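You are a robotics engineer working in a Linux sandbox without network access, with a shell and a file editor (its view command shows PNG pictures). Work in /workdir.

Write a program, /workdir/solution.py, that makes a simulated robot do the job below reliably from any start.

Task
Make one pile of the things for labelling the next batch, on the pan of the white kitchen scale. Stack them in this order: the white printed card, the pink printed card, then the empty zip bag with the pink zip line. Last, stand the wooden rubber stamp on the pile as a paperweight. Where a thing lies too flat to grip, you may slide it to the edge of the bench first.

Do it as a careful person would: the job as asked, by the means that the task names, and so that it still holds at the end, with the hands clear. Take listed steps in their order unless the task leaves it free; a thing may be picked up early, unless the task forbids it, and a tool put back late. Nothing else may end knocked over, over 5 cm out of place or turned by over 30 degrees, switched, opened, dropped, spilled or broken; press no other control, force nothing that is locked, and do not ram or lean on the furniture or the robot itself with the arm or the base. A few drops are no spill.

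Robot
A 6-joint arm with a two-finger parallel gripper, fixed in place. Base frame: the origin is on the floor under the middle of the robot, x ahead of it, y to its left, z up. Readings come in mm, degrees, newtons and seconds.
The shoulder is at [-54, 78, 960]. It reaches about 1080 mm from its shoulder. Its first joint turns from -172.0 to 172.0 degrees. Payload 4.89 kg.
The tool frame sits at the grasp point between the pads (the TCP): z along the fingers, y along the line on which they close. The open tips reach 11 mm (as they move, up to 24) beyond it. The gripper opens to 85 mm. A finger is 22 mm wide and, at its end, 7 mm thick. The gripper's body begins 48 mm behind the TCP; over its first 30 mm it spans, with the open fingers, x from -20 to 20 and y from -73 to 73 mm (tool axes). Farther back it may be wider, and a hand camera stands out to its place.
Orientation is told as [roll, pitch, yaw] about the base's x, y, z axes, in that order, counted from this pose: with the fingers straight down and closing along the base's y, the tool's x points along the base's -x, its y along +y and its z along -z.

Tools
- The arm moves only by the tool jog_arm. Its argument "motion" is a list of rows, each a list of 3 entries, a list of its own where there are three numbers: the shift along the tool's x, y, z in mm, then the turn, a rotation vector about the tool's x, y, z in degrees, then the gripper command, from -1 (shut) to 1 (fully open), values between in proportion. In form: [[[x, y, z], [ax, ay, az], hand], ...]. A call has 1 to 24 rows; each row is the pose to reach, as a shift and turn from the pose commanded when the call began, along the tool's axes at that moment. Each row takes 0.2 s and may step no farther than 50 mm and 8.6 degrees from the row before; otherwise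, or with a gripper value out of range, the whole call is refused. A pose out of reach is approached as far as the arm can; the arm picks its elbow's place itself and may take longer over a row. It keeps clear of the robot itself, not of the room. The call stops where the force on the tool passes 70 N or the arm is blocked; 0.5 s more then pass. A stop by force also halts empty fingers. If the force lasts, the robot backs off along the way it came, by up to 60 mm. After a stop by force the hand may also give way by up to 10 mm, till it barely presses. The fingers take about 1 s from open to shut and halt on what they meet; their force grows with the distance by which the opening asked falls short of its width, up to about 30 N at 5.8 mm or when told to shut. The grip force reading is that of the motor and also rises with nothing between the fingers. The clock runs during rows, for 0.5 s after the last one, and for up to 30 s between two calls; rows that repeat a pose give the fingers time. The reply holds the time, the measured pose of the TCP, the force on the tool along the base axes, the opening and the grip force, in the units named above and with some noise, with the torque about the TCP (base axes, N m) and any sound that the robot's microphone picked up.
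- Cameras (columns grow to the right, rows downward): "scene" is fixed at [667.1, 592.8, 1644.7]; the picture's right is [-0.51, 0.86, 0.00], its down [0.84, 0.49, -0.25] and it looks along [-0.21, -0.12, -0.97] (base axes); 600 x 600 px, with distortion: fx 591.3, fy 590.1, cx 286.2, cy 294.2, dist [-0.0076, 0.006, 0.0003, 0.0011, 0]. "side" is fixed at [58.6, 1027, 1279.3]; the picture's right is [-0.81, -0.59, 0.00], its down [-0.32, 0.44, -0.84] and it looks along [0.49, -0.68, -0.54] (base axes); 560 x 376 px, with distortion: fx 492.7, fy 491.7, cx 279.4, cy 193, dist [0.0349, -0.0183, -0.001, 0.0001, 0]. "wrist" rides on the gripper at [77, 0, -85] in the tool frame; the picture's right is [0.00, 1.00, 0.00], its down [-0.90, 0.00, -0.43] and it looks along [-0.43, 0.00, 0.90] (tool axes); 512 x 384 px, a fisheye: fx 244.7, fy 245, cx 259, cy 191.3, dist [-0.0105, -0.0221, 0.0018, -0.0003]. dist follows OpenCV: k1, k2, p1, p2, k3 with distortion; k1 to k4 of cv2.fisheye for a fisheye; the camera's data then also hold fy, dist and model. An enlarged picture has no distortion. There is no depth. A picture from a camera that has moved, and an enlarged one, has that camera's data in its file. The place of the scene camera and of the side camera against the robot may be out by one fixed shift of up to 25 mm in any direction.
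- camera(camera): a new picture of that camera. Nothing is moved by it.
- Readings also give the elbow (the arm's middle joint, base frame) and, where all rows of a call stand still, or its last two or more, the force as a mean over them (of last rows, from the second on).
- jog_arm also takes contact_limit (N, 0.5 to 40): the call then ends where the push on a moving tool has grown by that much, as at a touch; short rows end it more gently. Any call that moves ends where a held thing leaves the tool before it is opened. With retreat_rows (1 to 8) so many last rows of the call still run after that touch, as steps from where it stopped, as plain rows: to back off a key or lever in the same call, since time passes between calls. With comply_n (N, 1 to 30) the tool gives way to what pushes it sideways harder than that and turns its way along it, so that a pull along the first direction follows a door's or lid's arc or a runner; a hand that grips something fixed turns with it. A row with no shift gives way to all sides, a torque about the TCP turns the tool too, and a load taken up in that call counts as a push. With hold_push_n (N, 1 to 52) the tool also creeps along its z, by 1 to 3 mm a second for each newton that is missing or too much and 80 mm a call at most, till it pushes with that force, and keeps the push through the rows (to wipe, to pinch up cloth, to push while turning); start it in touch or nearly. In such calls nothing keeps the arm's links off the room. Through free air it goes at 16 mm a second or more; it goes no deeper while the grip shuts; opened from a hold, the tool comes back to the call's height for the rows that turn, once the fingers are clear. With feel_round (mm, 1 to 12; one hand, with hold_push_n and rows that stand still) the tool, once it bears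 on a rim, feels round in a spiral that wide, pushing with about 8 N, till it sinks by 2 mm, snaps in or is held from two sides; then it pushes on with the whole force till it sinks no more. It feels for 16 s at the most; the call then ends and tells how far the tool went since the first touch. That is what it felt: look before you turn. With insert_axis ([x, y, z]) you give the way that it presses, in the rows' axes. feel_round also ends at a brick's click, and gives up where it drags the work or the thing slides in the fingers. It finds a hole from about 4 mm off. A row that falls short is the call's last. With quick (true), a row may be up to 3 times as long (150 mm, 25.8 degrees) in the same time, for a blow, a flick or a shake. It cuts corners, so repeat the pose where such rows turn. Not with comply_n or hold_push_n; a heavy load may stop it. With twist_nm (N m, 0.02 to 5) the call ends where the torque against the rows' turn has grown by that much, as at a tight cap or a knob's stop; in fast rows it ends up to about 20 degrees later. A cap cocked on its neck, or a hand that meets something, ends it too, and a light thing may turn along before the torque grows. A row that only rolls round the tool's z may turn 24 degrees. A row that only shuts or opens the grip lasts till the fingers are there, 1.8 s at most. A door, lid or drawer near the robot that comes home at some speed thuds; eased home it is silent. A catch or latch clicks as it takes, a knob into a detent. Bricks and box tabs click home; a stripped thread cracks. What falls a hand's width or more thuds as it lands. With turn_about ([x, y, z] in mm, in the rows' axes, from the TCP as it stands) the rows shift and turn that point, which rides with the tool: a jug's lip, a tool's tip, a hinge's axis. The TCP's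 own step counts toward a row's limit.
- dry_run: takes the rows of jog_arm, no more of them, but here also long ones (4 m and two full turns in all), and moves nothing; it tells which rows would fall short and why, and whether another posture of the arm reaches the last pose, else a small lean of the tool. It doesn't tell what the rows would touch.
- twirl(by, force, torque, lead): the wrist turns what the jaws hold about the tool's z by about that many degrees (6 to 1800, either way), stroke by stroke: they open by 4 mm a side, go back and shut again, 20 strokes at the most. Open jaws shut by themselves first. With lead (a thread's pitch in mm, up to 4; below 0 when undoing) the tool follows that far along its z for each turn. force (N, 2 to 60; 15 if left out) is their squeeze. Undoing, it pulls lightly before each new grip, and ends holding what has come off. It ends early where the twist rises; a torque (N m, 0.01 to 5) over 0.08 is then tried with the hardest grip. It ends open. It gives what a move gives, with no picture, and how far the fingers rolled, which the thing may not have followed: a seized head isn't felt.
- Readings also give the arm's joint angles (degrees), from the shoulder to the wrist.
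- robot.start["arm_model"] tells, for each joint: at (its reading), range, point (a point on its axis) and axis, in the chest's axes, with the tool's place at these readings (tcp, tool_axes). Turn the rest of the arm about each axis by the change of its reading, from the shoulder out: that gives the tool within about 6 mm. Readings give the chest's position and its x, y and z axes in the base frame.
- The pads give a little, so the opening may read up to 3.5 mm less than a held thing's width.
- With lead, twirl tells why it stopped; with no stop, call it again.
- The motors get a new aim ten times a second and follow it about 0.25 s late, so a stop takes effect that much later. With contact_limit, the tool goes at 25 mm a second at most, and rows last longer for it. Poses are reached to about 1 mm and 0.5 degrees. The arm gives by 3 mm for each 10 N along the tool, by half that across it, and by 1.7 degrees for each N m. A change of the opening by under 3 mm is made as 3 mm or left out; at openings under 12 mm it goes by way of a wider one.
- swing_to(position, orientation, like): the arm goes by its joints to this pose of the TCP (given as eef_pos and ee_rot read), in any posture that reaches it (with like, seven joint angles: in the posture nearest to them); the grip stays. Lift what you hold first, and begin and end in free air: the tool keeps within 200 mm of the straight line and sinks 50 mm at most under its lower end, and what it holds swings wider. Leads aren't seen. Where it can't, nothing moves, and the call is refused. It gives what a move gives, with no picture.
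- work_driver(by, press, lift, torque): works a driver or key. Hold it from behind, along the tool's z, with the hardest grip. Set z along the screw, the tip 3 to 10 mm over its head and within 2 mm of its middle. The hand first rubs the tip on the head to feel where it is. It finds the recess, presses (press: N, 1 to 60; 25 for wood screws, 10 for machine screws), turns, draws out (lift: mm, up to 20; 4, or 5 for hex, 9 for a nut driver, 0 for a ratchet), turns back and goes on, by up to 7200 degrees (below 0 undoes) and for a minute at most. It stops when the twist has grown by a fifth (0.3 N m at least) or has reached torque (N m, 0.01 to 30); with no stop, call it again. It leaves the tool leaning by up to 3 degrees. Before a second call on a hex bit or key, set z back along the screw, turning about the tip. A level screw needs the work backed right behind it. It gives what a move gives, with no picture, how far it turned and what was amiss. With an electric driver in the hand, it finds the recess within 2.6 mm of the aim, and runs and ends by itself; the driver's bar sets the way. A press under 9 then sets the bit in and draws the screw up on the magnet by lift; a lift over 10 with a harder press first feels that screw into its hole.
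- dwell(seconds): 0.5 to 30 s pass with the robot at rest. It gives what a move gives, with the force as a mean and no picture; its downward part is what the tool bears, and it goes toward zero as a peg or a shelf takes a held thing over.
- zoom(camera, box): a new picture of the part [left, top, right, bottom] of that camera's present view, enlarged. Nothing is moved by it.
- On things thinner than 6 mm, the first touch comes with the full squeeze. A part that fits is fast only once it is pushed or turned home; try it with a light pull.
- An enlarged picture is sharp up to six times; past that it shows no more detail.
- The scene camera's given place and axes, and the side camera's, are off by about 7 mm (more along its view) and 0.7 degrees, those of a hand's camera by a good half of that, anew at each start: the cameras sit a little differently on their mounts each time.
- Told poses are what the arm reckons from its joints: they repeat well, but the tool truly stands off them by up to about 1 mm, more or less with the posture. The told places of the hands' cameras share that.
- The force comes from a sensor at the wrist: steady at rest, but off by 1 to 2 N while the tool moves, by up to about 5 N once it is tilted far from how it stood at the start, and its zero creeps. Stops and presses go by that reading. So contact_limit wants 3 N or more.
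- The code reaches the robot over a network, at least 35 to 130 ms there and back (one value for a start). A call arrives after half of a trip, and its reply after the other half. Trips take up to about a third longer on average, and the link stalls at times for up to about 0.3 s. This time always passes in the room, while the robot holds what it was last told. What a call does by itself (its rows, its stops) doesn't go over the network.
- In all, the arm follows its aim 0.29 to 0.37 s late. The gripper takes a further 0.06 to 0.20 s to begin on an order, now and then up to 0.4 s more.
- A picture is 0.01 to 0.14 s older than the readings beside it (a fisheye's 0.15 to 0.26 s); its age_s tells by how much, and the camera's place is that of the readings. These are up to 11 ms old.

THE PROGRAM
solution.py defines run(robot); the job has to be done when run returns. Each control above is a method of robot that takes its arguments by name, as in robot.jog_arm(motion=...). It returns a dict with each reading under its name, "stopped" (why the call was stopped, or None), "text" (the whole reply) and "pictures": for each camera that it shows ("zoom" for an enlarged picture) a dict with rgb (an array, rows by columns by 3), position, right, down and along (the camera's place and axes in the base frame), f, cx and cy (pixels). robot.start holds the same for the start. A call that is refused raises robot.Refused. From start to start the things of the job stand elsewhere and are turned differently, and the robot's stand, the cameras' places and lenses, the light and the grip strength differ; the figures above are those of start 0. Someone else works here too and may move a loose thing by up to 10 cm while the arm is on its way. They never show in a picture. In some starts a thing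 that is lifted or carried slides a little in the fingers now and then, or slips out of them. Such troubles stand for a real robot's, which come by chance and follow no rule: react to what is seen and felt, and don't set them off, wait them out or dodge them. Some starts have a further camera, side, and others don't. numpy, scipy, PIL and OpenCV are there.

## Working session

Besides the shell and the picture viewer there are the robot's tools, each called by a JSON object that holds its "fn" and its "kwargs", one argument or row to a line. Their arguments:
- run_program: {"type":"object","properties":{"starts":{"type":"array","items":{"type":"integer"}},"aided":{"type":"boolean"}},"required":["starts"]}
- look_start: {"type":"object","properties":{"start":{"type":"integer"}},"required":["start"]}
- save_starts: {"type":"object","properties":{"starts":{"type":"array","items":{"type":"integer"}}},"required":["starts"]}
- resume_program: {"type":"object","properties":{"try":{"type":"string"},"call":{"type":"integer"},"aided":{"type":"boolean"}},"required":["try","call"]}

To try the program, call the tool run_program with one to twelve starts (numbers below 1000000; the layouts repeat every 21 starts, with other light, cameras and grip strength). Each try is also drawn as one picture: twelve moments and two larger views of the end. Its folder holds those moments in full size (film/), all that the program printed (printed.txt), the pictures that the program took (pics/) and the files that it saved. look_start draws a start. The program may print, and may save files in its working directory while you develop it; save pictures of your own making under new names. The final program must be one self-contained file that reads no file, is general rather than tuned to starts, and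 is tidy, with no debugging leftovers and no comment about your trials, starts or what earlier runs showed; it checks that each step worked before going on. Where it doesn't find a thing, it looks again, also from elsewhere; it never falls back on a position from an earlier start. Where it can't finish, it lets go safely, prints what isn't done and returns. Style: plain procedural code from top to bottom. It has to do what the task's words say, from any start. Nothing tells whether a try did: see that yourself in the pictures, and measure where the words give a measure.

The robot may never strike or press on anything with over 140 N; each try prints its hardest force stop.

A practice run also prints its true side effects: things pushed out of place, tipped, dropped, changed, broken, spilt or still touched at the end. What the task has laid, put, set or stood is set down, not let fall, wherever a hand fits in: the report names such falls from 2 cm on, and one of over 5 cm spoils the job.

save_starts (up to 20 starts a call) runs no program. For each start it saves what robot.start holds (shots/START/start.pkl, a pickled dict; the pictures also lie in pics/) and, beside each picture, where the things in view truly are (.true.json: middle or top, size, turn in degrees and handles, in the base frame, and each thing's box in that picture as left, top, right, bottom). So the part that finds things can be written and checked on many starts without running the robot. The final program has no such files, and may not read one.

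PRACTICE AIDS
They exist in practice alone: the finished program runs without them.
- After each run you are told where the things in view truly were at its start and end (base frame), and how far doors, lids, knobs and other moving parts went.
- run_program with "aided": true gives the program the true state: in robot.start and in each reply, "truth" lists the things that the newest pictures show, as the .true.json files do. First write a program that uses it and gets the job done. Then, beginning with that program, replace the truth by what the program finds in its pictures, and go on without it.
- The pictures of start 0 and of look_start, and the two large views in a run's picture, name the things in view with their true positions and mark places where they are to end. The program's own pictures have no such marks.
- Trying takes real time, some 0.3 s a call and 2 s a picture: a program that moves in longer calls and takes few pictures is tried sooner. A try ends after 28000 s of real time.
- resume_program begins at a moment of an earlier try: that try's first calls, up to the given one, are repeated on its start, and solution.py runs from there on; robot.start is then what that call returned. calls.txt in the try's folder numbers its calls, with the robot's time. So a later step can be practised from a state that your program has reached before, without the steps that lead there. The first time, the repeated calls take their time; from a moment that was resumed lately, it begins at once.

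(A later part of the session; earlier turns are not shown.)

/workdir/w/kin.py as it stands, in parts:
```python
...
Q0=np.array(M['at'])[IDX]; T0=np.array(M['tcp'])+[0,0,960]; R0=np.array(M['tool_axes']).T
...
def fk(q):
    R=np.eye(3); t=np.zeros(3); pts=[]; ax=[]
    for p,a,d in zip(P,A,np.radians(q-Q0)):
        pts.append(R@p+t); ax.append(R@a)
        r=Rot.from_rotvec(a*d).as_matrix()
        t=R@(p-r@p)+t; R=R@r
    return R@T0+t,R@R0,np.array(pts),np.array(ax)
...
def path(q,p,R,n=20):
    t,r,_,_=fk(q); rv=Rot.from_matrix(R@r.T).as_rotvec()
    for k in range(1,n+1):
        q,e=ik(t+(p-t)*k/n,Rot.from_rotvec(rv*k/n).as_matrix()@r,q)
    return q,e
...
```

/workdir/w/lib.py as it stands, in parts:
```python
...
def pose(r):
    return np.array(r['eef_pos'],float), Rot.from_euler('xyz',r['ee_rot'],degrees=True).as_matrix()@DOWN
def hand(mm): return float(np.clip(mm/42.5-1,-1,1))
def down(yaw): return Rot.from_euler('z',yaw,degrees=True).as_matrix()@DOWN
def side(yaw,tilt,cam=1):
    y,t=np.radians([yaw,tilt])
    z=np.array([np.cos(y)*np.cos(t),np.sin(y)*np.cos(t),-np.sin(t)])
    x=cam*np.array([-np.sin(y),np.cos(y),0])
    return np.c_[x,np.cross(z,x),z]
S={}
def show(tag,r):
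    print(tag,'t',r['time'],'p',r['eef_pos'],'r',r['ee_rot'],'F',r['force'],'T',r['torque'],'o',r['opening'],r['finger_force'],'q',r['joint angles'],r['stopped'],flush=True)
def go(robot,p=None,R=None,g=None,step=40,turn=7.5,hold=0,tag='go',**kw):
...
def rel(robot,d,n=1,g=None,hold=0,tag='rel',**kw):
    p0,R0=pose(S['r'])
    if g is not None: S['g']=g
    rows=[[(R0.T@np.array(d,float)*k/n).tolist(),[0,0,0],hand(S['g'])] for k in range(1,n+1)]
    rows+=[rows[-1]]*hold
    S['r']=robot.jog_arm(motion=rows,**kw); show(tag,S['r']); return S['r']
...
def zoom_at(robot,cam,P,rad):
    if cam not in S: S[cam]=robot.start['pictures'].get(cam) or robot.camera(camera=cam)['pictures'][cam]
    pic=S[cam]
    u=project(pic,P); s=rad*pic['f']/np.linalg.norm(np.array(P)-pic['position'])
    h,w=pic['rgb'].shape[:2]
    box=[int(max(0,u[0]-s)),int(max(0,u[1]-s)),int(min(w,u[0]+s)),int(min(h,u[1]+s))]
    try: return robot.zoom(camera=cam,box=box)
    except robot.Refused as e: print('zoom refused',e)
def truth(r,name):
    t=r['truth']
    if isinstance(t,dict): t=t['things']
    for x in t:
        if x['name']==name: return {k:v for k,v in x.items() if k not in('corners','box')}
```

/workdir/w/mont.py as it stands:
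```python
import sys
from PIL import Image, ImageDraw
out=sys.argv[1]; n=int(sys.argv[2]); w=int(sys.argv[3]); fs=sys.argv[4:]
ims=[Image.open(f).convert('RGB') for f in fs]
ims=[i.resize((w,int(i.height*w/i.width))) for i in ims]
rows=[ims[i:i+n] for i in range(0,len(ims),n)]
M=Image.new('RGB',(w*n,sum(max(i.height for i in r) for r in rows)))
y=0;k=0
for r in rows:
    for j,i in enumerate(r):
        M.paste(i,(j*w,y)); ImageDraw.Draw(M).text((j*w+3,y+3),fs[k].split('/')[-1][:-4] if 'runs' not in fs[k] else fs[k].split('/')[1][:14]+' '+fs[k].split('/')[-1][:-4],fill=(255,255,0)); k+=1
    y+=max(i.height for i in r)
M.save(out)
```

View /workdir/w/m.png

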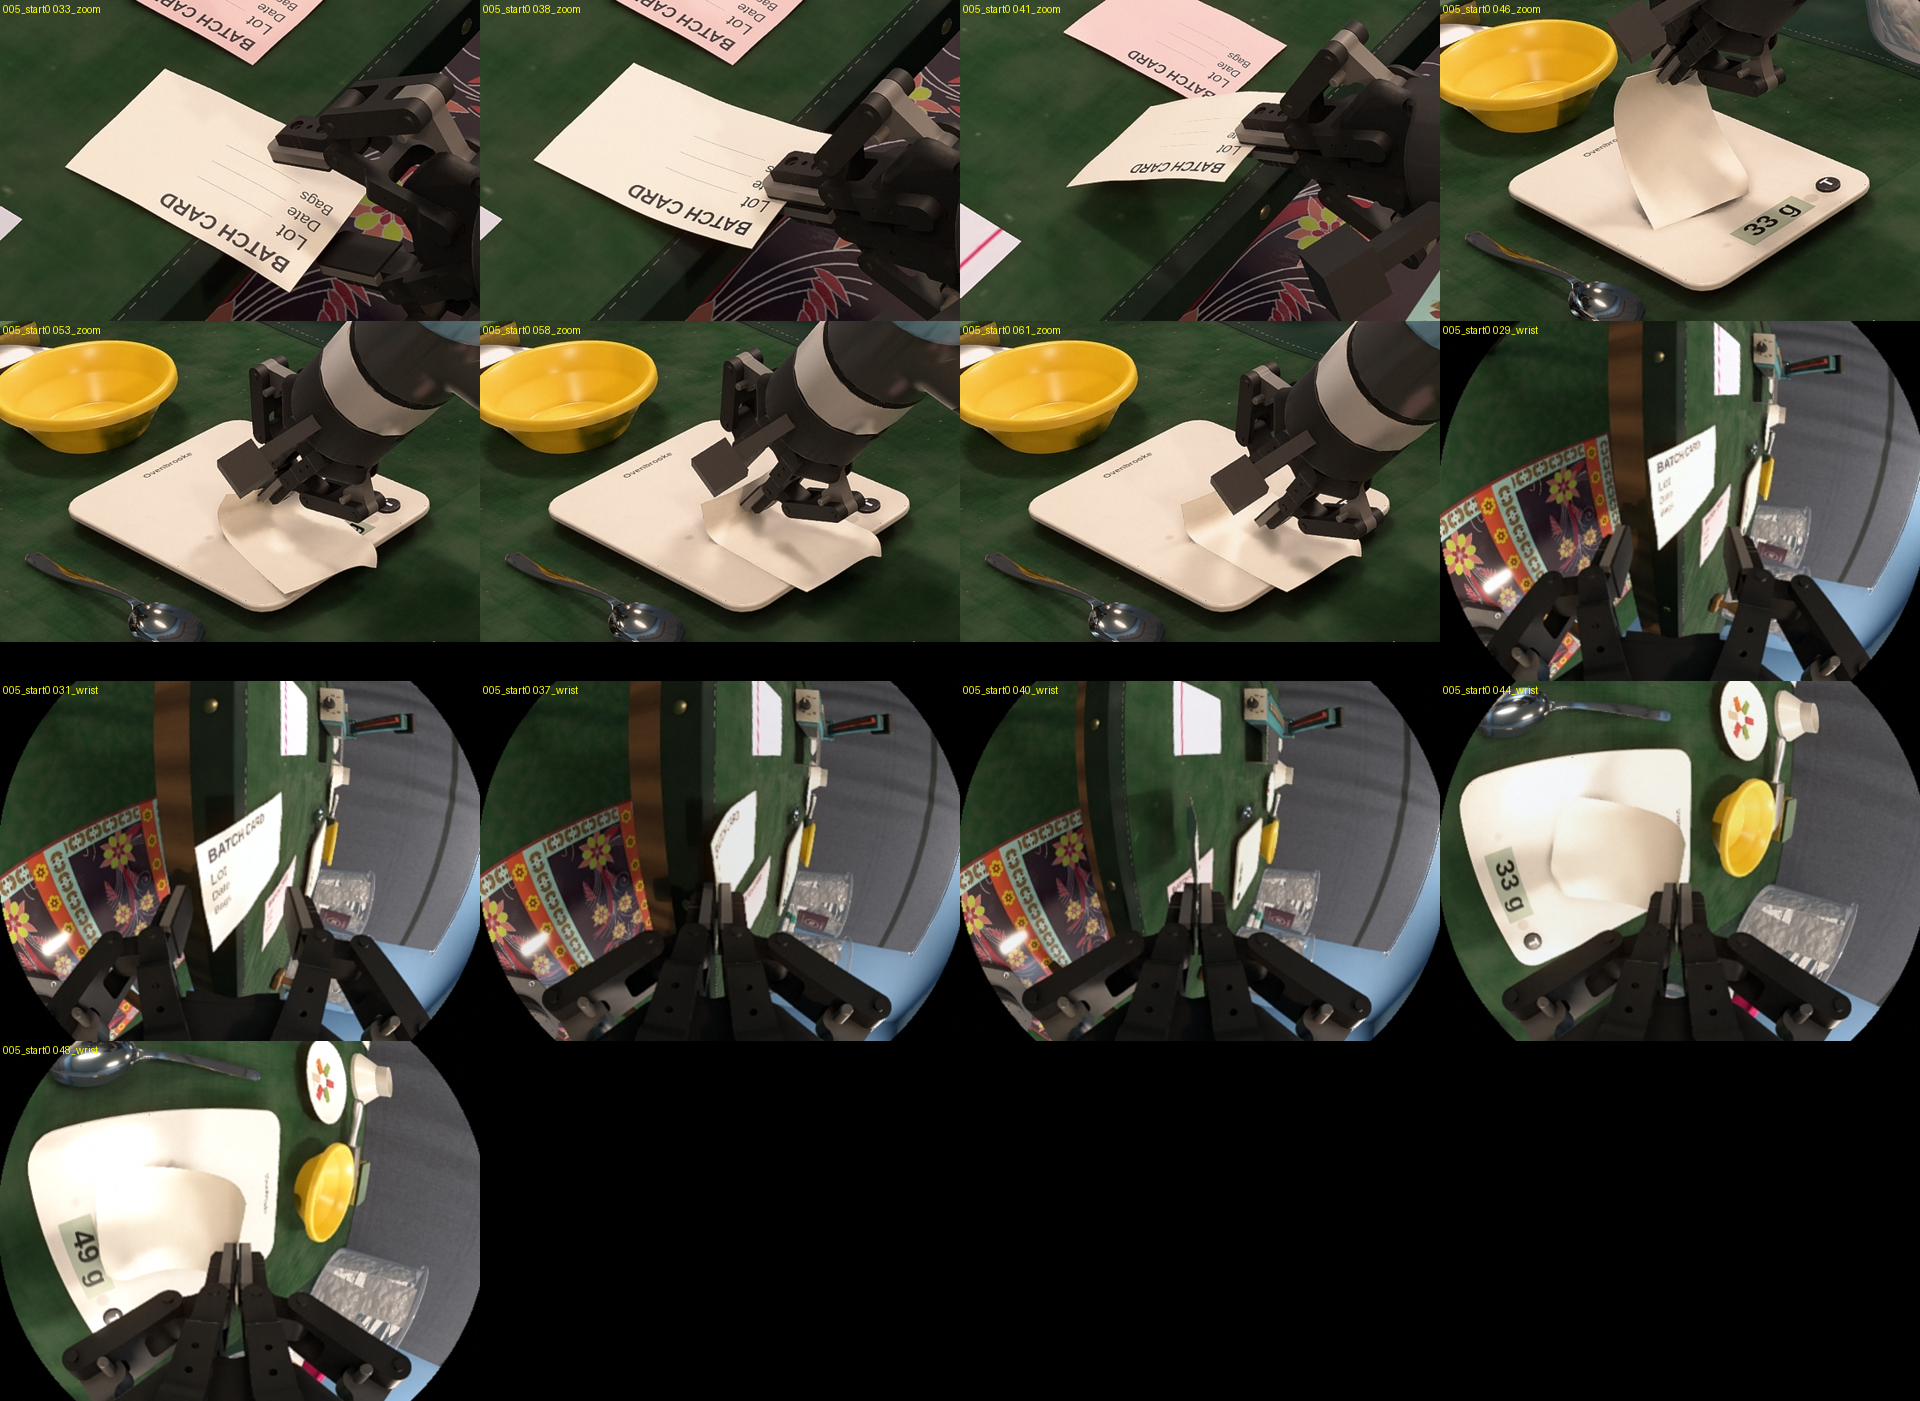

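```bash
cd /workdir; cat > /tmp/a.py <<'E'
import sys; sys.path.insert(0,'w')
from kin import *
np.set_printoptions(precision=0,suppress=True,linewidth=200)
for pan in [(723,395),(823,395),(723,495),(823,495)]:
  for yaw,tilt,z in [(0,35,787),(0,40,786),(0,45,785),(-10,40,786),(-20,40,786)]:
    p=np.array([pan[0]-50,pan[1],z])
    q,e=path(Q0,np.array([p[0],p[1],900.]),side(yaw,90))
    q,e=path(q,p.astype(float),side(yaw,tilt))
    t,r,pts,ax=fk(q); wc=t-242*r[:,2]; u=(pts[4]-wc)/100
    cap=pts[4]+58*u
    print(pan,yaw,tilt,'w1',pts[3]-[*pan,0],'w2',pts[4]-[*pan,0],'low',round(cap[2]-40*np.sqrt(1-u[2]**2)),round(pts[3][2]-45))
E
python3 /tmp/a.py
cat > w/e3.py <<'E'
def tr(robot,name,tag=''):
    r=robot.camera(camera='wrist'); t=truth(r,name)
    if t is None: t=truth(robot.camera(camera='scene'),name)
    print('   ',tag,t); return t
def rows_abs(robot,pts,R,gs,tag='rows',**kw):
    p0,R0=pose(S['r']); rv=Rot.from_matrix(R0.T@R).as_rotvec(degrees=True).tolist()
    S['g']=gs[-1]
    S['r']=robot.jog_arm(motion=[[(R0.T@(p-p0)).tolist(),rv,hand(g)] for p,g in zip(pts,gs)],**kw); show(tag,S['r'])
def reach(g): return np.interp(g,[0,30,45,60,75,85],[24,23.7,22,19,15,11])
def sheet(robot,name,ex,pan,level):
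    t=truth(robot.camera(camera='scene'),name) or truth(robot.start,name)
    c=np.array(t['centre'],float)
    go(robot,[c[0]+12,c[1],800],down(0),g=30)
    go(robot,[c[0]+12,c[1],752])
    rel(robot,[0,0,-20],n=5,contact_limit=3)
    d=ex+63-45-c[0]
    rel(robot,[d,0,0],n=14,hold_push_n=5)
    rel(robot,[0,0,50],n=3)
    t=tr(robot,name,'slid')
    zoom_at(robot,'side',[380,c[1],730],90)
    y=np.sort(np.array(t['own_corners']),0); oc=np.array(t['own_corners']); y=oc[np.argsort(oc[:,0])[:2],1].mean()
    R=side(0,25); z=R[:,2]
    T=np.array([ex-14,y,724.])
    go(robot,[330,y,850],down(-90),g=65)
    go(robot,T-24*z-55*z+[0,0,30],R)
    go(robot,T-24*z-45*z,R)
    go(robot,T-24*z,R,step=15)
    tr(robot,name,'around')
    go(robot,T-24*z+[0,0,12],R,g=20,step=3)
    rel(robot,[0,0,0],g=0,hold=1)
    t=tr(robot,name,'gripped')
    p,_=pose(S['r']); oc=np.array(t['own_corners']); near=oc[np.argsort(oc[:,0])[:2]].mean(0)
    depth=(p+24*z-near)@z; print('depth',depth)
    zoom_at(robot,'side',[380,c[1],730],90)
    rel(robot,[0,0,130],n=7)
    tr(robot,name,'lifted')
    zoom_at(robot,'side',[400,c[1],820],100)
    if 'bag' in name: return
    R=side(0,40); z=R[:,2]; n=np.array([-z[2],0,z[0]])
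    far=pan+[63,0,level]; L=127-depth
    go(robot,far+[-L*np.cos(np.radians(45)),0,L*np.sin(np.radians(45))+35]-24*z,R,step=25)
    tr(robot,name,'above')
    pts=[far+[-np.sqrt(L*L-h*h),0,h]-24*z for h in (75,68,61,54,47,40)]
    rows_abs(robot,[pts[0]+[0,0,15]]+pts,R,[0]*7)
    tr(robot,name,'touch')
    zoom_at(robot,'side',pan+[-20,0,30],120)
    hs=np.linspace(40,10,7)[1:]; gs=np.linspace(0,60,7)[1:]
    pts=[far+[-np.sqrt(L*L-h*h),0,h]-reach(g)*z+n*g/2 for h,g in zip(hs,gs)]
    rows_abs(robot,pts,R,list(gs))
    tr(robot,name,'open')
    zoom_at(robot,'side',pan+[-20,0,30],120)
    rel(robot,[-40,0,0],n=8)
    tr(robot,name,'back')
    zoom_at(robot,'side',pan+[-20,0,30],120)
    rel(robot,[-40,0,100],n=4)
def run(robot):
    S['r']=robot.start; S['g']=85
    c=np.array(truth(robot.start,'spare white card')['centre']); pan=np.array(truth(robot.start,'kitchen scale pan')['top'])
    for i,name in enumerate(['spare white card','batch card','large zip bag']):
        print('=====',name)
        if i: go(robot,[500,600,900],down(0))
        sheet(robot,name,c[0]-125,pan,i*2)
E
cat w/lib.py w/e3.py > solution.py
```

```text
(723, 395) 0 35 w1 [-239. -141.  848.] w2 [-303.  -31.  848.] low 778 803
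(723, 395) 0 40 w1 [-233. -145.  870.] w2 [-296.  -34.  870.] low 800 825
(723, 395) 0 45 w1 [-226. -147.  890.] w2 [-287.  -36.  890.] low 822 845
(723, 395) -10 40 w1 [-229. -115.  875.] w2 [-296.   -7.  875.] low 807 830
(723, 395) -20 40 w1 [-221.  -88.  884.] w2 [-292.   18.  884.] low 818 839
(823, 395) 0 35 w1 [-249. -141.  847.] w2 [-304.  -26.  847.] low 777 802
(823, 395) 0 40 w1 [-243. -144.  868.] w2 [-297.  -29.  868.] low 799 823
(823, 395) 0 45 w1 [-236. -146.  889.] w2 [-288.  -31.  889.] low 820 844
(823, 395) -10 40 w1 [-238. -114.  873.] w2 [-297.   -1.  873.] low 804 828
(823, 395) -20 40 w1 [-231.  -86.  880.] w2 [-293.   25.  880.] low 813 835
(723, 495) 0 35 w1 [-222. -141.  851.] w2 [-301.  -41.  851.] low 781 806
(723, 495) 0 40 w1 [-216. -145.  873.] w2 [-293.  -44.  873.] low 804 828
(723, 495) 0 45 w1 [-208. -148.  894.] w2 [-284.  -46.  894.] low 826 849
(723, 495) -10 40 w1 [-213. -116.  880.] w2 [-294.  -18.  880.] low 813 835
(723, 495) -20 40 w1 [-206.  -89.  892.] w2 [-290.    7.  892.] low 828 847
(823, 495) 0 35 w1 [-233. -141.  849.] w2 [-302.  -35.  849.] low 779 804
(823, 495) 0 40 w1 [-227. -145.  871.] w2 [-295.  -38.  871.] low 801 826
(823, 495) 0 45 w1 [-219. -148.  891.] w2 [-286.  -40.  891.] low 823 846
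(823, 495) -10 40 w1 [-223. -116.  877.] w2 [-295.  -11.  877.] low 809 832
(823, 495) -20 40 w1 [-217.  -88.  886.] w2 [-292.   14.  886.] low 821 841
```

{"fn": "run_program", "kwargs": {
  "starts": [0],
  "aided": true
}}

```text
start 0: the program ran to its end; ended at 100 s after 86 calls; force stops 0; side effects: none; picture: runs/006_start0/film.png
truly, at the start (base frame, mm): spare white card middle [490.0, 660.0, 722.0], its own corners [[429.0, 618.0, 720.0], [556.0, 627.0, 720.0], [551.0, 702.0, 720.0], [424.0, 693.0, 720.0]], 100% lying open; kitchen scale pan top [773.0, 495.0, 738.0], turned -90.0 degrees; batch card middle [490.0, 560.0, 722.0], its own corners [[427.0, 522.0, 720.0], [553.0, 522.0, 720.0], [553.0, 598.0, 720.0], [427.0, 598.0, 720.0]], 100% lying open; large zip bag middle [508.0, 780.0, 721.0], its own corners [[574.0, 740.0, 721.0], [571.0, 825.0, 721.0], [446.0, 820.0, 720.0], [449.0, 735.0, 720.0]], 100% lying open; rubber stamp middle [524.0, 339.0, 759.0], turned -33.0 degrees
truly, at the end (base frame, mm): spare white card middle [786.0, 499.0, 740.0], its own corners [[725.0, 457.0, 738.0], [852.0, 465.0, 738.0], [847.0, 541.0, 738.0], [720.0, 533.0, 738.0]], 100% lying open; kitchen scale pan top [773.0, 495.0, 738.0], turned -90.0 degrees; batch card middle [782.0, 495.0, 741.0], its own corners [[719.0, 456.0, 739.0], [846.0, 457.0, 739.0], [845.0, 533.0, 739.0], [718.0, 532.0, 739.0]], 100% lying open; large zip bag middle [385.0, 780.0, 715.0], its own corners [[448.0, 740.0, 721.0], [446.0, 824.0, 721.0], [336.0, 821.0, 688.0], [338.0, 736.0, 689.0]], 96% lying open; rubber stamp middle [524.0, 339.0, 759.0], turned -33.0 degrees; sealer timer dial middle [673.0, 845.0, 743.0], turned to -85.7 degrees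 (shut -120.0, open 120.0)
truly, parts that move: sealer timer dial turns from -120 (shut) to 120 (open) degrees: -85.7 at the start, -85.7 to -85.7 on the way, -85.7 at the end; kitchen scale tare button slides from 0 (shut) to 2 (open) mm: -0 at the start, -0 to -0 on the way, -0 at the end; sealer arm turns from -22 (shut) to 0 (open) degrees: -22 at the start, -22 to -22 on the way, -22 at the end
.0, 25.4, 101.3, 90.1, 51.1] stopped in row 4: the force on the tool changed by as much as was asked; the commanded pose now lies on the row's line, as far along as the tool got
rel t 85.6 p [395.1, 780.9, 744.6] r [0.0, -0.2, -0.1] F [1.4, -0.1, 5.2] T [0.02, 0.02, 0.0] o 30.3 0.2 q [57.8, 63.8, 0.0, 50.5, 114.4, 90.2, 57.9] None
rel t 86.9 p [395.1, 781.1, 792.3] r [-0.1, -0.1, -0.1] F [0.0, -0.4, -0.2] T [0.05, -0.01, -0.01] o 30.3 0.0 q [57.7, 60.7, 0.0, 49.2, 109.9, 90.1, 57.9] None
    slid {'name': 'large zip bag', 'centre': [385.0, 780.0, 715.0], 'top_z': 723.0, 'own_corners': [[448.0, 740.0, 721.0], [446.0, 824.0, 721.0], [336.0, 821.0, 688.0], [338.0, 736.0, 689.0]], 'lies_open': 0.96}
go t 90.0 p [329.8, 778.3, 850.0] r [-0.2, 0.2, -90.2] F [0.3, -0.4, 0.1] T [0.09, 0.04, -0.01] o 65.3 0.1 q [61.4, 53.2, 0.0, 55.1, 108.3, 89.8, 151.6] None
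go t 92.5 p [279.8, 778.4, 787.0] r [64.9, -0.3, -89.9] F [-0.5, -1.4, -4.1] T [0.14, -0.47, 0.24] o 65.3 0.0 q [80.0, 66.8, 0.0, 67.2, 154.2, 153.1, 157.2] None
go t 93.4 p [288.6, 778.1, 753.2] r [65.3, 0.0, -89.9] F [-0.7, -1.7, -4.3] T [0.13, -0.53, 0.27] o 65.3 0.1 q [79.4, 70.8, 0.0, 65.2, 157.9, 153.3, 155.8] None
go t 94.7 p [328.9, 778.4, 734.0] r [64.8, -0.3, -90.0] F [-1.0, -0.4, -4.0] T [0.06, -0.5, 0.11] o 65.3 0.1 q [76.4, 74.1, 0.0, 62.2, 162.6, 151.7, 150.4] None
    around {'name': 'large zip bag', 'centre': [385.0, 780.0, 715.0], 'top_z': 723.0, 'own_corners': [[448.0, 740.0, 721.0], [446.0, 824.0, 721.0], [336.0, 821.0, 688.0], [338.0, 736.0, 689.0]], 'lies_open': 0.96}
go t 96.5 p [329.0, 778.5, 746.1] r [65.1, 0.5, -90.0] F [-1.1, -0.8, -4.1] T [0.09, -0.51, 0.13] o 20.1 0.1 q [76.5, 72.9, 0.0, 63.1, 163.2, 151.7, 150.3] None
rel t 98.0 p [329.0, 778.5, 746.1] r [65.1, 0.5, -90.0] F [-0.7, -0.7, -4.2] T [0.08, -0.5, 0.12] o 0.0 23.0 q [76.5, 72.9, 0.0, 63.1, 163.2, 151.7, 150.3] None
    gripped {'name': 'large zip bag', 'centre': [385.0, 780.0, 715.0], 'top_z': 723.0, 'own_corners': [[448.0, 740.0, 721.0], [446.0, 824.0, 721.0], [336.0, 821.0, 688.0], [338.0, 736.0, 689.0]], 'lies_open': 0.96}
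depth -7.593274172557488
rel t 100.2 p [329.3, 778.5, 876.0] r [65.0, 0.5, -90.0] F [-1.1, -1.0, -4.8] T [0.11, -0.62, 0.14] o 0.0 23.3 q [76.4, 60.1, 0.0, 67.6, 154.8, 151.7, 150.2] None
    lifted {'name': 'large zip bag', 'centre': [385.0, 780.0, 715.0], 'top_z': 723.0, 'own_corners': [[448.0, 740.0, 721.0], [446.0, 824.0, 721.0], [336.0, 821.0, 688.0], [338.0, 736.0, 689.0]], 'lies_open': 0.96}
```

```bash
cd /workdir; cat > w/pr.sh <<'E'
#!/bin/bash
sed -e "s/'name': '[a-z ]*', //; s/\.0\([],]\)/\1/g; s/ q \[[^]]*\]//; s/ T \[[^]]*\]//; s/stopped in row.*/STOP/; s/ None$//" "$1"
E
chmod +x w/pr.sh; w/pr.sh runs/006_start0/printed.txt | grep -v "^go" | head -48; P=runs/006_start0/pics;  python3 w/mont.py w/m.png 4 400 $(ls $P/*zoom.png | sed -n '1,6p;10,15p')
```

```text
===== spare white card
rel t 5.4 p [501.9, 659.9, 744.8] r [0, -0.1, 0] F [-0.3, -0.1, 1.6] o 29.9 0.2 STOP
rel t 8.9 p [395.8, 660.5, 744.5] r [0.1, -0.3, 0] F [2, 0.2, 5.2] o 29.9 0.3
rel t 10.2 p [395, 660.4, 792.4] r [0.1, -0.1, 0] F [0.1, -0.2, -0.4] o 29.9 0.1
    slid {'centre': [383, 660, 720], 'top_z': 722, 'own_corners': [[323, 618, 715], [449, 627, 720], [444, 702, 720], [317, 694, 715]], 'lies_open': 1.0}
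    around {'centre': [383, 660, 720], 'top_z': 722, 'own_corners': [[323, 618, 715], [449, 627, 720], [444, 702, 720], [317, 694, 715]], 'lies_open': 1.0}
rel t 21.6 p [329.5, 656.1, 746.3] r [64.9, 0.2, -90.2] F [-0.9, -1.2, -4.4] o 1.7 30.2
    gripped {'centre': [393, 660, 728], 'top_z': 745, 'own_corners': [[334, 618, 742], [458, 626, 720], [453, 702, 720], [329, 694, 744]], 'lies_open': 1.0}
depth 20.79274416218242
rel t 23.7 p [328.9, 656.5, 876.1] r [64.9, 0.2, -90.2] F [-0.7, -1.4, -4.6] o 1.7 29.7
    lifted {'centre': [387, 661, 843], 'top_z': 875, 'own_corners': [[334, 619, 872], [442, 627, 807], [437, 703, 809], [330, 695, 875]], 'lies_open': 0.92}
    above {'centre': [791, 502, 819], 'top_z': 864, 'own_corners': [[748, 459, 860], [836, 469, 770], [831, 545, 773], [743, 535, 864]], 'lies_open': 0.76}
rows t 30.3 p [718.5, 495.1, 792.8] r [50.2, -0.2, -90.1] F [-0.9, -0.7, -2.9] o 1.7 29.6
    touch {'centre': [776, 500, 760], 'top_z': 791, 'own_corners': [[722, 457, 787], [838, 466, 738], [832, 542, 738], [717, 533, 790]], 'lies_open': 0.97}
rows t 32.3 p [735.6, 495, 783.4] r [49.9, 0.2, -90.1] F [-1.2, -0.7, -3.5] o 59.8 0.0
    open {'centre': [782, 499, 750], 'top_z': 759, 'own_corners': [[722, 457, 758], [847, 465, 738], [842, 541, 738], [717, 533, 759]], 'lies_open': 1.0}
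rel t 34.6 p [694.9, 494.8, 783.5] r [49.9, 0.2, -90.1] F [-0.4, -0.7, -3.3] o 59.8 0.1
    back {'centre': [782, 499, 740], 'top_z': 741, 'own_corners': [[721, 457, 738], [848, 465, 738], [843, 541, 738], [716, 533, 738]], 'lies_open': 1.0}
rel t 36.2 p [655.2, 495.1, 883.4] r [49.9, 0.2, -90.1] F [-0.5, -0.7, -3.7] o 59.8 0.0
===== batch card
rel t 43.5 p [502.3, 559.5, 744.8] r [0.1, 0.2, 0.1] F [0.2, -0.2, 1.1] o 29.9 0.2 STOP
rel t 47.0 p [395.8, 560.8, 744.4] r [0.1, -0.1, 0] F [2.6, -0.3, 6.3] o 30.3 0.1
rel t 48.3 p [395.4, 560.7, 792.3] r [-0.2, -0.2, 0] F [0.1, -0.3, -0.1] o 29.9 0.1
    slid {'centre': [383, 561, 720], 'top_z': 722, 'own_corners': [[319, 523, 715], [446, 523, 720], [446, 599, 720], [319, 599, 716]], 'lies_open': 1.0}
    around {'centre': [383, 561, 720], 'top_z': 722, 'own_corners': [[319, 523, 715], [446, 523, 720], [446, 599, 720], [319, 599, 716]], 'lies_open': 1.0}
rel t 59.6 p [328.7, 560.9, 746.3] r [65.3, -0.1, -89.7] F [-0.8, -0.4, -5] o 1.7 30.3
    gripped {'centre': [392, 561, 728], 'top_z': 745, 'own_corners': [[330, 523, 743], [454, 523, 720], [454, 599, 720], [330, 598, 743]], 'lies_open': 1.0}
depth 21.427159613108067
rel t 61.8 p [329, 560.2, 876.6] r [65.3, -0.2, -89.7] F [-1.3, -0.6, -4.8] o 1.7 29.2
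    lifted {'centre': [387, 560, 845], 'top_z': 875, 'own_corners': [[331, 522, 874], [441, 522, 812], [440, 598, 811], [330, 598, 874]], 'lies_open': 0.95}
    above {'centre': [791, 494, 818], 'top_z': 862, 'own_corners': [[744, 456, 860], [834, 456, 771], [834, 532, 771], [744, 532, 861]], 'lies_open': 0.79}
rows t 68.2 p [719.4, 495.5, 796.1] r [50, 0.2, -89.8] F [-0.8, -0.4, -3.3] o 1.7 29.7
    touch {'centre': [776, 495, 763], 'top_z': 794, 'own_corners': [[720, 457, 792], [835, 458, 739], [834, 534, 740], [720, 533, 792]], 'lies_open': 0.93}
rows t 70.2 p [736.6, 494.6, 784.7] r [50.2, -0.2, -89.9] F [-1.4, -0.5, -3.4] o 60.5 0.2
    open {'centre': [783, 495, 751], 'top_z': 760, 'own_corners': [[720, 456, 759], [845, 457, 739], [845, 533, 739], [720, 532, 760]], 'lies_open': 1.0}
rel t 72.6 p [695.7, 495, 784.5] r [50.2, -0.2, -89.8] F [-0.2, -0.7, -3.4] o 60.5 0.0
    back {'centre': [782, 495, 741], 'top_z': 742, 'own_corners': [[719, 456, 739], [846, 457, 739], [845, 533, 739], [718, 532, 739]], 'lies_open': 1.0}
rel t 74.2 p [656, 495, 885.3] r [50.2, -0.2, -89.8] F [-0.9, -0.9, -3.7] o 60.5 0.0
===== large zip bag
rel t 82.1 p [519.9, 780.9, 744.7] r [-0.1, -0.1, -0.1] F [-0.5, -0.5, 1] o 30.3 0.1 STOP
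rel t 85.6 p [395.1, 780.9, 744.6] r [0, -0.2, -0.1] F [1.4, -0.1, 5.2] o 30.3 0.2
rel t 86.9 p [395.1, 781.1, 792.3] r [-0.1, -0.1, -0.1] F [0, -0.4, -0.2] o 30.3 0.0
    slid {'centre': [385, 780, 715], 'top_z': 723, 'own_corners': [[448, 740, 721], [446, 824, 721], [336, 821, 688], [338, 736, 689]], 'lies_open': 0.96}
    around {'centre': [385, 780, 715], 'top_z': 723, 'own_corners': [[448, 740, 721], [446, 824, 721], [336, 821, 688], [338, 736, 689]], 'lies_open': 0.96}
rel t 98.0 p [329, 778.5, 746.1] r [65.1, 0.5, -90] F [-0.7, -0.7, -4.2] o 0.0 23.0
    gripped {'centre': [385, 780, 715], 'top_z': 723, 'own_corners': [[448, 740, 721], [446, 824, 721], [336, 821, 688], [338, 736, 689]], 'lies_open': 0.96}
depth -7.593274172557488
rel t 100.2 p [329.3, 778.5, 876] r [65, 0.5, -90] F [-1.1, -1, -4.8] o 0.0 23.3
```

View /workdir/w/m.png

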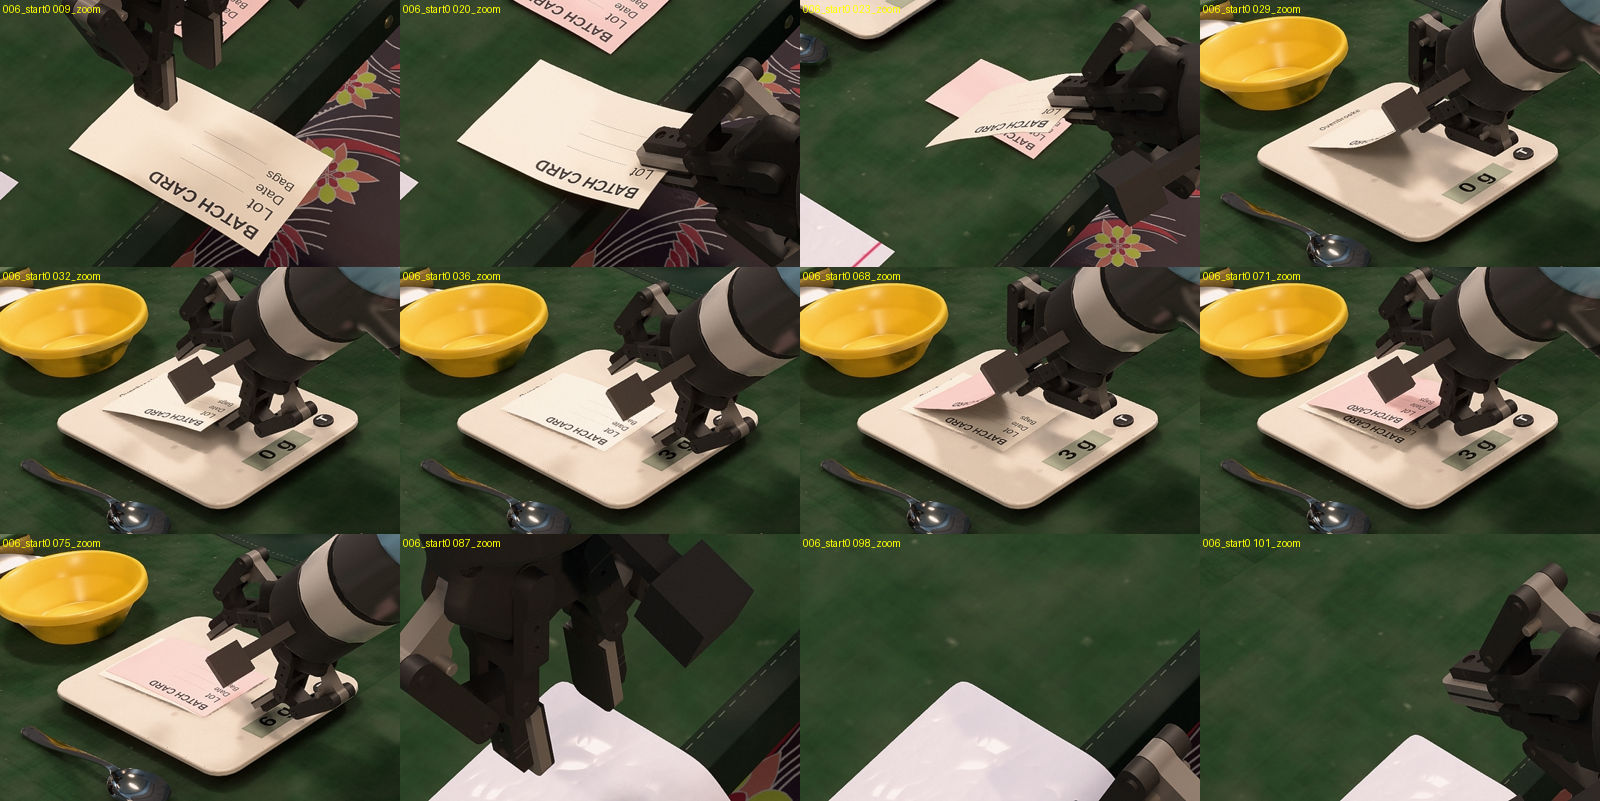

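```bash
cd /workdir; sed -n 64,76p runs/006_start0/calls.txt; cat > w/e4.py <<'E'
def run(robot):
    S['r']=robot.start; S['g']=30
    name='large zip bag'
    rel(robot,[-100,0,0],n=12,hold_push_n=5)
    tr(robot,name,'19')
    for k in (24,29,34,39):
        rel(robot,[-5,0,0],n=2,hold_push_n=5)
        tr(robot,name,k)
    rel(robot,[5,0,0],n=2,hold_push_n=5)
    tr(robot,name,34)
    rel(robot,[0,0,50],n=3)
    tr(robot,name,34)
E
sed -n '1,/^def sheet/p' w/e3.py | head -n -1 >> w/lib.py
cat w/lib.py w/e4.py > solution.py
```

```text
64 72.7 s zoom
65 74.2 s jog_arm
66 77.7 s jog_arm
67 77.7 s camera
68 79.6 s jog_arm
69 80.7 s jog_arm
70 82.1 s jog_arm
71 85.6 s jog_arm
72 86.9 s jog_arm
73 86.9 s camera
74 87.0 s zoom
75 90.0 s jog_arm
76 92.5 s jog_arm
```

{"fn": "resume_program", "kwargs": {
  "try": "006_start0",
  "call": 70,
  "aided": true
}}

```text
start 0: the program ran to its end; ended at 92 s after 14 calls; force stops 0; side effects: none; picture: runs/007_start0/film.png
truly, at the start (base frame, mm): spare white card middle [490.0, 660.0, 722.0], its own corners [[429.0, 618.0, 720.0], [556.0, 627.0, 720.0], [551.0, 702.0, 720.0], [424.0, 693.0, 720.0]], 100% lying open; kitchen scale pan top [773.0, 495.0, 738.0], turned -90.0 degrees; batch card middle [490.0, 560.0, 722.0], its own corners [[427.0, 522.0, 720.0], [553.0, 522.0, 720.0], [553.0, 598.0, 720.0], [427.0, 598.0, 720.0]], 100% lying open; large zip bag middle [508.0, 780.0, 721.0], its own corners [[574.0, 740.0, 721.0], [571.0, 825.0, 721.0], [446.0, 820.0, 720.0], [449.0, 735.0, 720.0]], 100% lying open; rubber stamp middle [524.0, 339.0, 759.0], turned -33.0 degrees
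truly, at the end (base frame, mm): spare white card middle [786.0, 499.0, 740.0], its own corners [[725.0, 457.0, 738.0], [852.0, 465.0, 738.0], [847.0, 541.0, 738.0], [720.0, 533.0, 738.0]], 100% lying open; kitchen scale pan top [773.0, 495.0, 738.0], turned -90.0 degrees; batch card middle [782.0, 495.0, 741.0], its own corners [[719.0, 456.0, 739.0], [846.0, 457.0, 739.0], [845.0, 533.0, 739.0], [718.0, 532.0, 739.0]], 100% lying open; large zip bag middle [393.0, 779.0, 718.0], its own corners [[458.0, 739.0, 720.0], [455.0, 824.0, 721.0], [335.0, 820.0, 705.0], [337.0, 735.0, 706.0]], 100% lying open; rubber stamp middle [524.0, 339.0, 759.0], turned -33.0 degrees; sealer timer dial middle [673.0, 845.0, 743.0], turned to -85.7 degrees (shut -120.0, open 120.0); spoon middle [755.0, 620.0, 729.0], turned 178.0 degrees; sealer arm middle [819.0, 845.0, 853.0], turned to -22.0 degrees (shut -22.0, open 0.0); bag sealer middle [830.0, 804.0, 761.0], turned 0.0 degrees; kitchen scale tare button middle [669.0, 440.0, 739.0], slid to -0.0 (shut 0.0, open 2.0)
truly, parts that move: sealer timer dial turns from -120 (shut) to 120 (open) degrees: -85.7 at the start, -85.7 to -85.7 on the way, -85.7 at the end; kitchen scale tare button slides from 0 (shut) to 2 (open) mm: -0 at the start, -0 to -0 on the way, -0 at the end; sealer arm turns from -22 (shut) to 0 (open) degrees: -22 at the start, -22 to -22 on the way, -22 at the end
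.1] F [1.6, -0.4, 4.7] T [0.06, 0.04, 0.0] o 30.3 0.2 q [56.3, 65.5, 0.0, 46.9, 112.6, 90.2, 56.4] None
    19 {'name': 'large zip bag', 'centre': [409.0, 780.0, 721.0], 'top_z': 722.0, 'own_corners': [[475.0, 740.0, 721.0], [472.0, 825.0, 722.0], [347.0, 820.0, 720.0], [350.0, 735.0, 720.0]], 'lies_open': 1.0}
rel t 86.3 p [415.5, 780.7, 744.5] r [0.0, -0.2, -0.1] F [1.8, 0.2, 5.2] T [-0.03, 0.05, 0.01] o 30.3 0.5 q [56.6, 65.2, 0.0, 47.6, 112.9, 90.2, 56.7] None
    24 {'name': 'large zip bag', 'centre': [404.0, 780.0, 720.0], 'top_z': 722.0, 'own_corners': [[470.0, 740.0, 721.0], [467.0, 825.0, 722.0], [342.0, 820.0, 718.0], [345.0, 735.0, 718.0]], 'lies_open': 1.0}
rel t 87.5 p [410.8, 780.5, 744.6] r [0.0, -0.2, -0.1] F [1.9, 0.5, 5.2] T [-0.07, 0.05, 0.0] o 30.3 0.2 q [56.8, 64.8, 0.0, 48.4, 113.3, 90.2, 57.0] None
    29 {'name': 'large zip bag', 'centre': [399.0, 780.0, 720.0], 'top_z': 722.0, 'own_corners': [[465.0, 739.0, 721.0], [462.0, 824.0, 722.0], [338.0, 820.0, 715.0], [341.0, 735.0, 716.0]], 'lies_open': 1.0}
rel t 88.6 p [405.9, 780.2, 744.7] r [0.0, -0.2, -0.1] F [1.8, -0.2, 4.8] T [0.0, 0.06, -0.01] o 30.3 0.5 q [57.1, 64.5, 0.0, 49.1, 113.7, 90.2, 57.2] None
    34 {'name': 'large zip bag', 'centre': [394.0, 780.0, 719.0], 'top_z': 722.0, 'own_corners': [[460.0, 739.0, 721.0], [457.0, 824.0, 722.0], [335.0, 820.0, 708.0], [338.0, 735.0, 709.0]], 'lies_open': 1.0}
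rel t 89.8 p [400.7, 780.7, 744.5] r [0.0, -0.2, -0.1] F [1.6, -0.1, 4.7] T [-0.02, 0.0, 0.02] o 30.3 0.1 q [57.4, 64.1, 0.0, 49.8, 114.1, 90.2, 57.5] None
    39 {'name': 'large zip bag', 'centre': [389.0, 780.0, 718.0], 'top_z': 722.0, 'own_corners': [[455.0, 739.0, 721.0], [452.0, 824.0, 722.0], [331.0, 820.0, 704.0], [334.0, 735.0, 705.0]], 'lies_open': 1.0}
rel t 90.9 p [403.9, 780.8, 744.8] r [0.0, 0.0, -0.1] F [-1.6, -0.4, 5.7] T [0.04, 0.0, 0.0] o 30.3 0.2 q [57.2, 64.4, 0.0, 49.1, 113.6, 90.0, 57.3] None
    34 {'name': 'large zip bag', 'centre': [393.0, 780.0, 718.0], 'top_z': 722.0, 'own_corners': [[458.0, 740.0, 720.0], [455.0, 825.0, 721.0], [335.0, 820.0, 704.0], [337.0, 735.0, 705.0]], 'lies_open': 1.0}
rel t 92.3 p [404.9, 780.9, 791.2] r [-0.1, -0.1, -0.1] F [0.0, 0.2, -0.4] T [0.0, 0.0, -0.03] o 30.3 0.1 q [57.2, 61.4, 0.0, 47.9, 109.3, 90.1, 57.3] None
    34 {'name': 'large zip bag', 'centre': [393.0, 779.0, 718.0], 'top_z': 722.0, 'own_corners': [[458.0, 739.0, 720.0], [455.0, 824.0, 721.0], [335.0, 820.0, 705.0], [337.0, 735.0, 706.0]], 'lies_open': 1.0}
```

```bash
cd /workdir; cat > w/e5.py <<'E'
def run(robot):
    S['r']=robot.start; S['g']=30
    name='large zip bag'; ex=365
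    rel(robot,[-111,0,0],n=14,hold_push_n=5)
    rel(robot,[0,0,50],n=3)
    tr(robot,name,'slid')
    R=side(0,22); z=R[:,2]; n=np.array([-z[2],0,z[0]]); g=50
    def tcp(tip,g): return np.array(tip,float)-reach(g)*z+n*g/2
    go(robot,[330,640,850],down(-90),g=g)
    go(robot,tcp([ex-50,640,760],g),R)
    for h in (712,704,696,688,680):
        go(robot,tcp([ex-12,640,h],g),R)
        r=rel(robot,[20,0,0],n=5,contact_limit=4)
        print('tip',pose(r)[0]-tcp([0,0,0],g))
        rel(robot,[-15,0,0])
    go(robot,tcp([ex-60,640,700],g),R)
    go(robot,tcp([ex-60,778,700],g),R)
    go(robot,tcp([ex-50,778,694],g),R)
    go(robot,tcp([ex-3,778,694],g),R,step=10,contact_limit=4)
    tr(robot,name,'around')
    go(robot,tcp([ex-3,778,721],g),R,step=5)
    tr(robot,name,'raised')
    rel(robot,[0,0,0],g=0,hold=1)
    t=tr(robot,name,'gripped')
    p,_=pose(S['r']); oc=np.array(t['own_corners']); near=oc[np.argsort(oc[:,0])[:2]].mean(0)
    depth=(p+24*z-near)@z; print('depth',depth)
    rel(robot,[0,0,130],n=7)
    tr(robot,name,'lifted')
    robot.camera(camera='side')
    R=side(0,40); z=R[:,2]
    go(robot,np.array([800,495,880])-24*z,R,step=25)
    tr(robot,name,'above')
    zoom_at(robot,'side',[773,495,810],150)
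    show('d',robot.dwell(seconds=1))
    tr(robot,name,'above')
E
cat w/lib.py w/e5.py > solution.py
```

```text
(no output)
```

{"fn": "resume_program", "kwargs": {
  "try": "006_start0",
  "call": 70,
  "aided": true
}}

```text
start 0: the program ran to its end; ended at 130 s after 38 calls; force stops 0; side effects: large zip bag is still touched; picture: runs/008_start0/film.png
truly, at the start (base frame, mm): spare white card middle [490.0, 660.0, 722.0], its own corners [[429.0, 618.0, 720.0], [556.0, 627.0, 720.0], [551.0, 702.0, 720.0], [424.0, 693.0, 720.0]], 100% lying open; kitchen scale pan top [773.0, 495.0, 738.0], turned -90.0 degrees; batch card middle [490.0, 560.0, 722.0], its own corners [[427.0, 522.0, 720.0], [553.0, 522.0, 720.0], [553.0, 598.0, 720.0], [427.0, 598.0, 720.0]], 100% lying open; large zip bag middle [508.0, 780.0, 721.0], its own corners [[574.0, 740.0, 721.0], [571.0, 825.0, 721.0], [446.0, 820.0, 720.0], [449.0, 735.0, 720.0]], 100% lying open; rubber stamp middle [524.0, 339.0, 759.0], turned -33.0 degrees
truly, at the end (base frame, mm): spare white card middle [786.0, 499.0, 740.0], its own corners [[725.0, 457.0, 738.0], [852.0, 465.0, 738.0], [847.0, 541.0, 738.0], [720.0, 533.0, 738.0]], 100% lying open; kitchen scale pan top [773.0, 495.0, 738.0], turned -90.0 degrees; batch card middle [782.0, 495.0, 741.0], its own corners [[719.0, 456.0, 739.0], [846.0, 457.0, 739.0], [845.0, 533.0, 739.0], [718.0, 532.0, 739.0]], 100% lying open; large zip bag middle [805.0, 498.0, 844.0], its own corners [[813.0, 458.0, 781.0], [813.0, 543.0, 783.0], [780.0, 538.0, 897.0], [783.0, 453.0, 895.0]], 30% lying open; rubber stamp middle [524.0, 339.0, 759.0], turned -33.0 degrees; kitchen scale middle [755.0, 495.0, 729.0],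 turned -90.0 degrees; kitchen scale tare button middle [669.0, 440.0, 739.0], slid to -0.0 (shut 0.0, open 2.0); spoon middle [755.0, 620.0, 729.0], turned 178.0 degrees; small yellow bowl middle [965.0, 475.0, 744.0], turned 0.0 degrees; mixed cracker bag middle [750.0, 232.0, 887.0], turned -167.0 degrees; red cracker middle [968.0, 615.0, 727.0], turned -120.0 degrees; cream cracker middle [956.0, 635.0, 727.0], turned 180.0 degrees; mixed cracker bag middle [821.0, 219.0, 890.0], turned 145.0 degrees; mixed cracker bag middle [729.0, 224.0, 827.0], turned -142.0 degrees; mixed cracker bag middle [794.0, 220.0, 820.0], turned 154.0 degrees; green cracker middle [992.0, 615.0, 727.0], turned -60.0 degrees
truly, parts that move: sealer timer dial turns from -120 (shut) to 120 (open) degrees: -85.7 at the start, -85.7 to -85.7 on the way, -85.7 at the end; sealer arm turns from -22 (shut) to 0 (open) degrees: -22 at the start, -22 to -22 on the way, -22 at the end; kitchen scale tare button slides from 0 (shut) to 2 (open) mm: -0 at the start, -0 to -0 on the way, -0 at the end
] o 50.3 0.1 q [79.4, 75.2, 0.0, 62.5, 162.6, 155.8, 153.0] None
go t 114.0 p [305.6, 777.8, 725.4] r [68.2, 0.1, -89.9] F [-0.9, -0.5, -4.7] T [0.05, -0.6, 0.07] o 50.3 0.0 q [78.5, 76.3, 0.0, 61.4, 164.5, 155.4, 151.1] None
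go t 116.5 p [351.3, 778.2, 725.1] r [67.7, -0.3, -89.9] F [-1.5, -1.1, -4.8] T [0.1, -0.63, 0.19] o 50.3 0.1 q [75.2, 77.9, 0.0, 58.7, 168.7, 153.4, 144.7] None
    around {'name': 'large zip bag', 'centre': [397.0, 779.0, 720.0], 'top_z': 722.0, 'own_corners': [[463.0, 739.0, 721.0], [460.0, 824.0, 721.0], [336.0, 819.0, 712.0], [339.0, 735.0, 713.0]], 'lies_open': 1.0}
go t 118.5 p [352.4, 778.4, 751.8] r [68.2, 0.0, -90.3] F [-0.9, -1.6, -4.7] T [0.13, -0.58, 0.27] o 50.3 0.1 q [75.2, 75.3, 0.0, 60.1, 167.5, 154.0, 145.2] None
    raised {'name': 'large zip bag', 'centre': [397.0, 779.0, 722.0], 'top_z': 731.0, 'own_corners': [[463.0, 739.0, 721.0], [460.0, 824.0, 721.0], [336.0, 820.0, 729.0], [339.0, 735.0, 728.0]], 'lies_open': 1.0}
rel t 120.4 p [352.3, 778.3, 752.2] r [68.2, 0.0, -90.3] F [-1.1, -1.0, -4.4] T [0.1, -0.55, 0.18] o 1.7 30.3 q [75.2, 75.2, 0.0, 60.2, 167.5, 154.0, 145.2] None
    gripped {'name': 'large zip bag', 'centre': [406.0, 779.0, 732.0], 'top_z': 753.0, 'own_corners': [[470.0, 739.0, 720.0], [468.0, 824.0, 720.0], [348.0, 820.0, 751.0], [351.0, 735.0, 751.0]], 'lies_open': 1.0}
depth 26.146586880687916
rel t 122.7 p [352.3, 777.8, 881.7] r [68.2, 0.0, -90.3] F [-0.7, -1.6, -4.9] T [0.12, -0.62, 0.26] o 1.7 29.9 q [75.2, 62.1, 0.0, 65.6, 159.8, 154.0, 145.2] None
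    lifted {'name': 'large zip bag', 'centre': [386.0, 778.0, 842.0], 'top_z': 883.0, 'own_corners': [[402.0, 736.0, 783.0], [401.0, 821.0, 783.0], [349.0, 819.0, 883.0], [352.0, 735.0, 882.0]], 'lies_open': 0.47}
go t 128.5 p [782.3, 496.6, 894.0] r [49.8, 0.2, -90.0] F [-1.1, -0.1, -3.0] T [0.03, -0.38, 0.02] o 1.7 30.2 q [32.1, 52.6, 0.0, 75.0, 172.7, 113.8, 112.2] None
    above {'name': 'large zip bag', 'centre': [805.0, 498.0, 845.0], 'top_z': 897.0, 'own_corners': [[814.0, 458.0, 781.0], [813.0, 543.0, 783.0], [780.0, 538.0, 897.0], [783.0, 454.0, 895.0]], 'lies_open': 0.3}
d t 130.2 p [782.3, 496.6, 894.0] r [49.8, 0.3, -90.0] F [-1.1, 0.1, -3.4] T [0.02, -0.42, 0.01] o 1.7 30.0 q [32.1, 52.6, 0.0, 75.0, 172.7, 113.8, 112.2] None
    above {'name': 'large zip bag', 'centre': [805.0, 498.0, 844.0], 'top_z': 897.0, 'own_corners': [[813.0, 458.0, 781.0], [813.0, 543.0, 783.0], [780.0, 538.0, 897.0], [783.0, 453.0, 895.0]], 'lies_open': 0.3}
```

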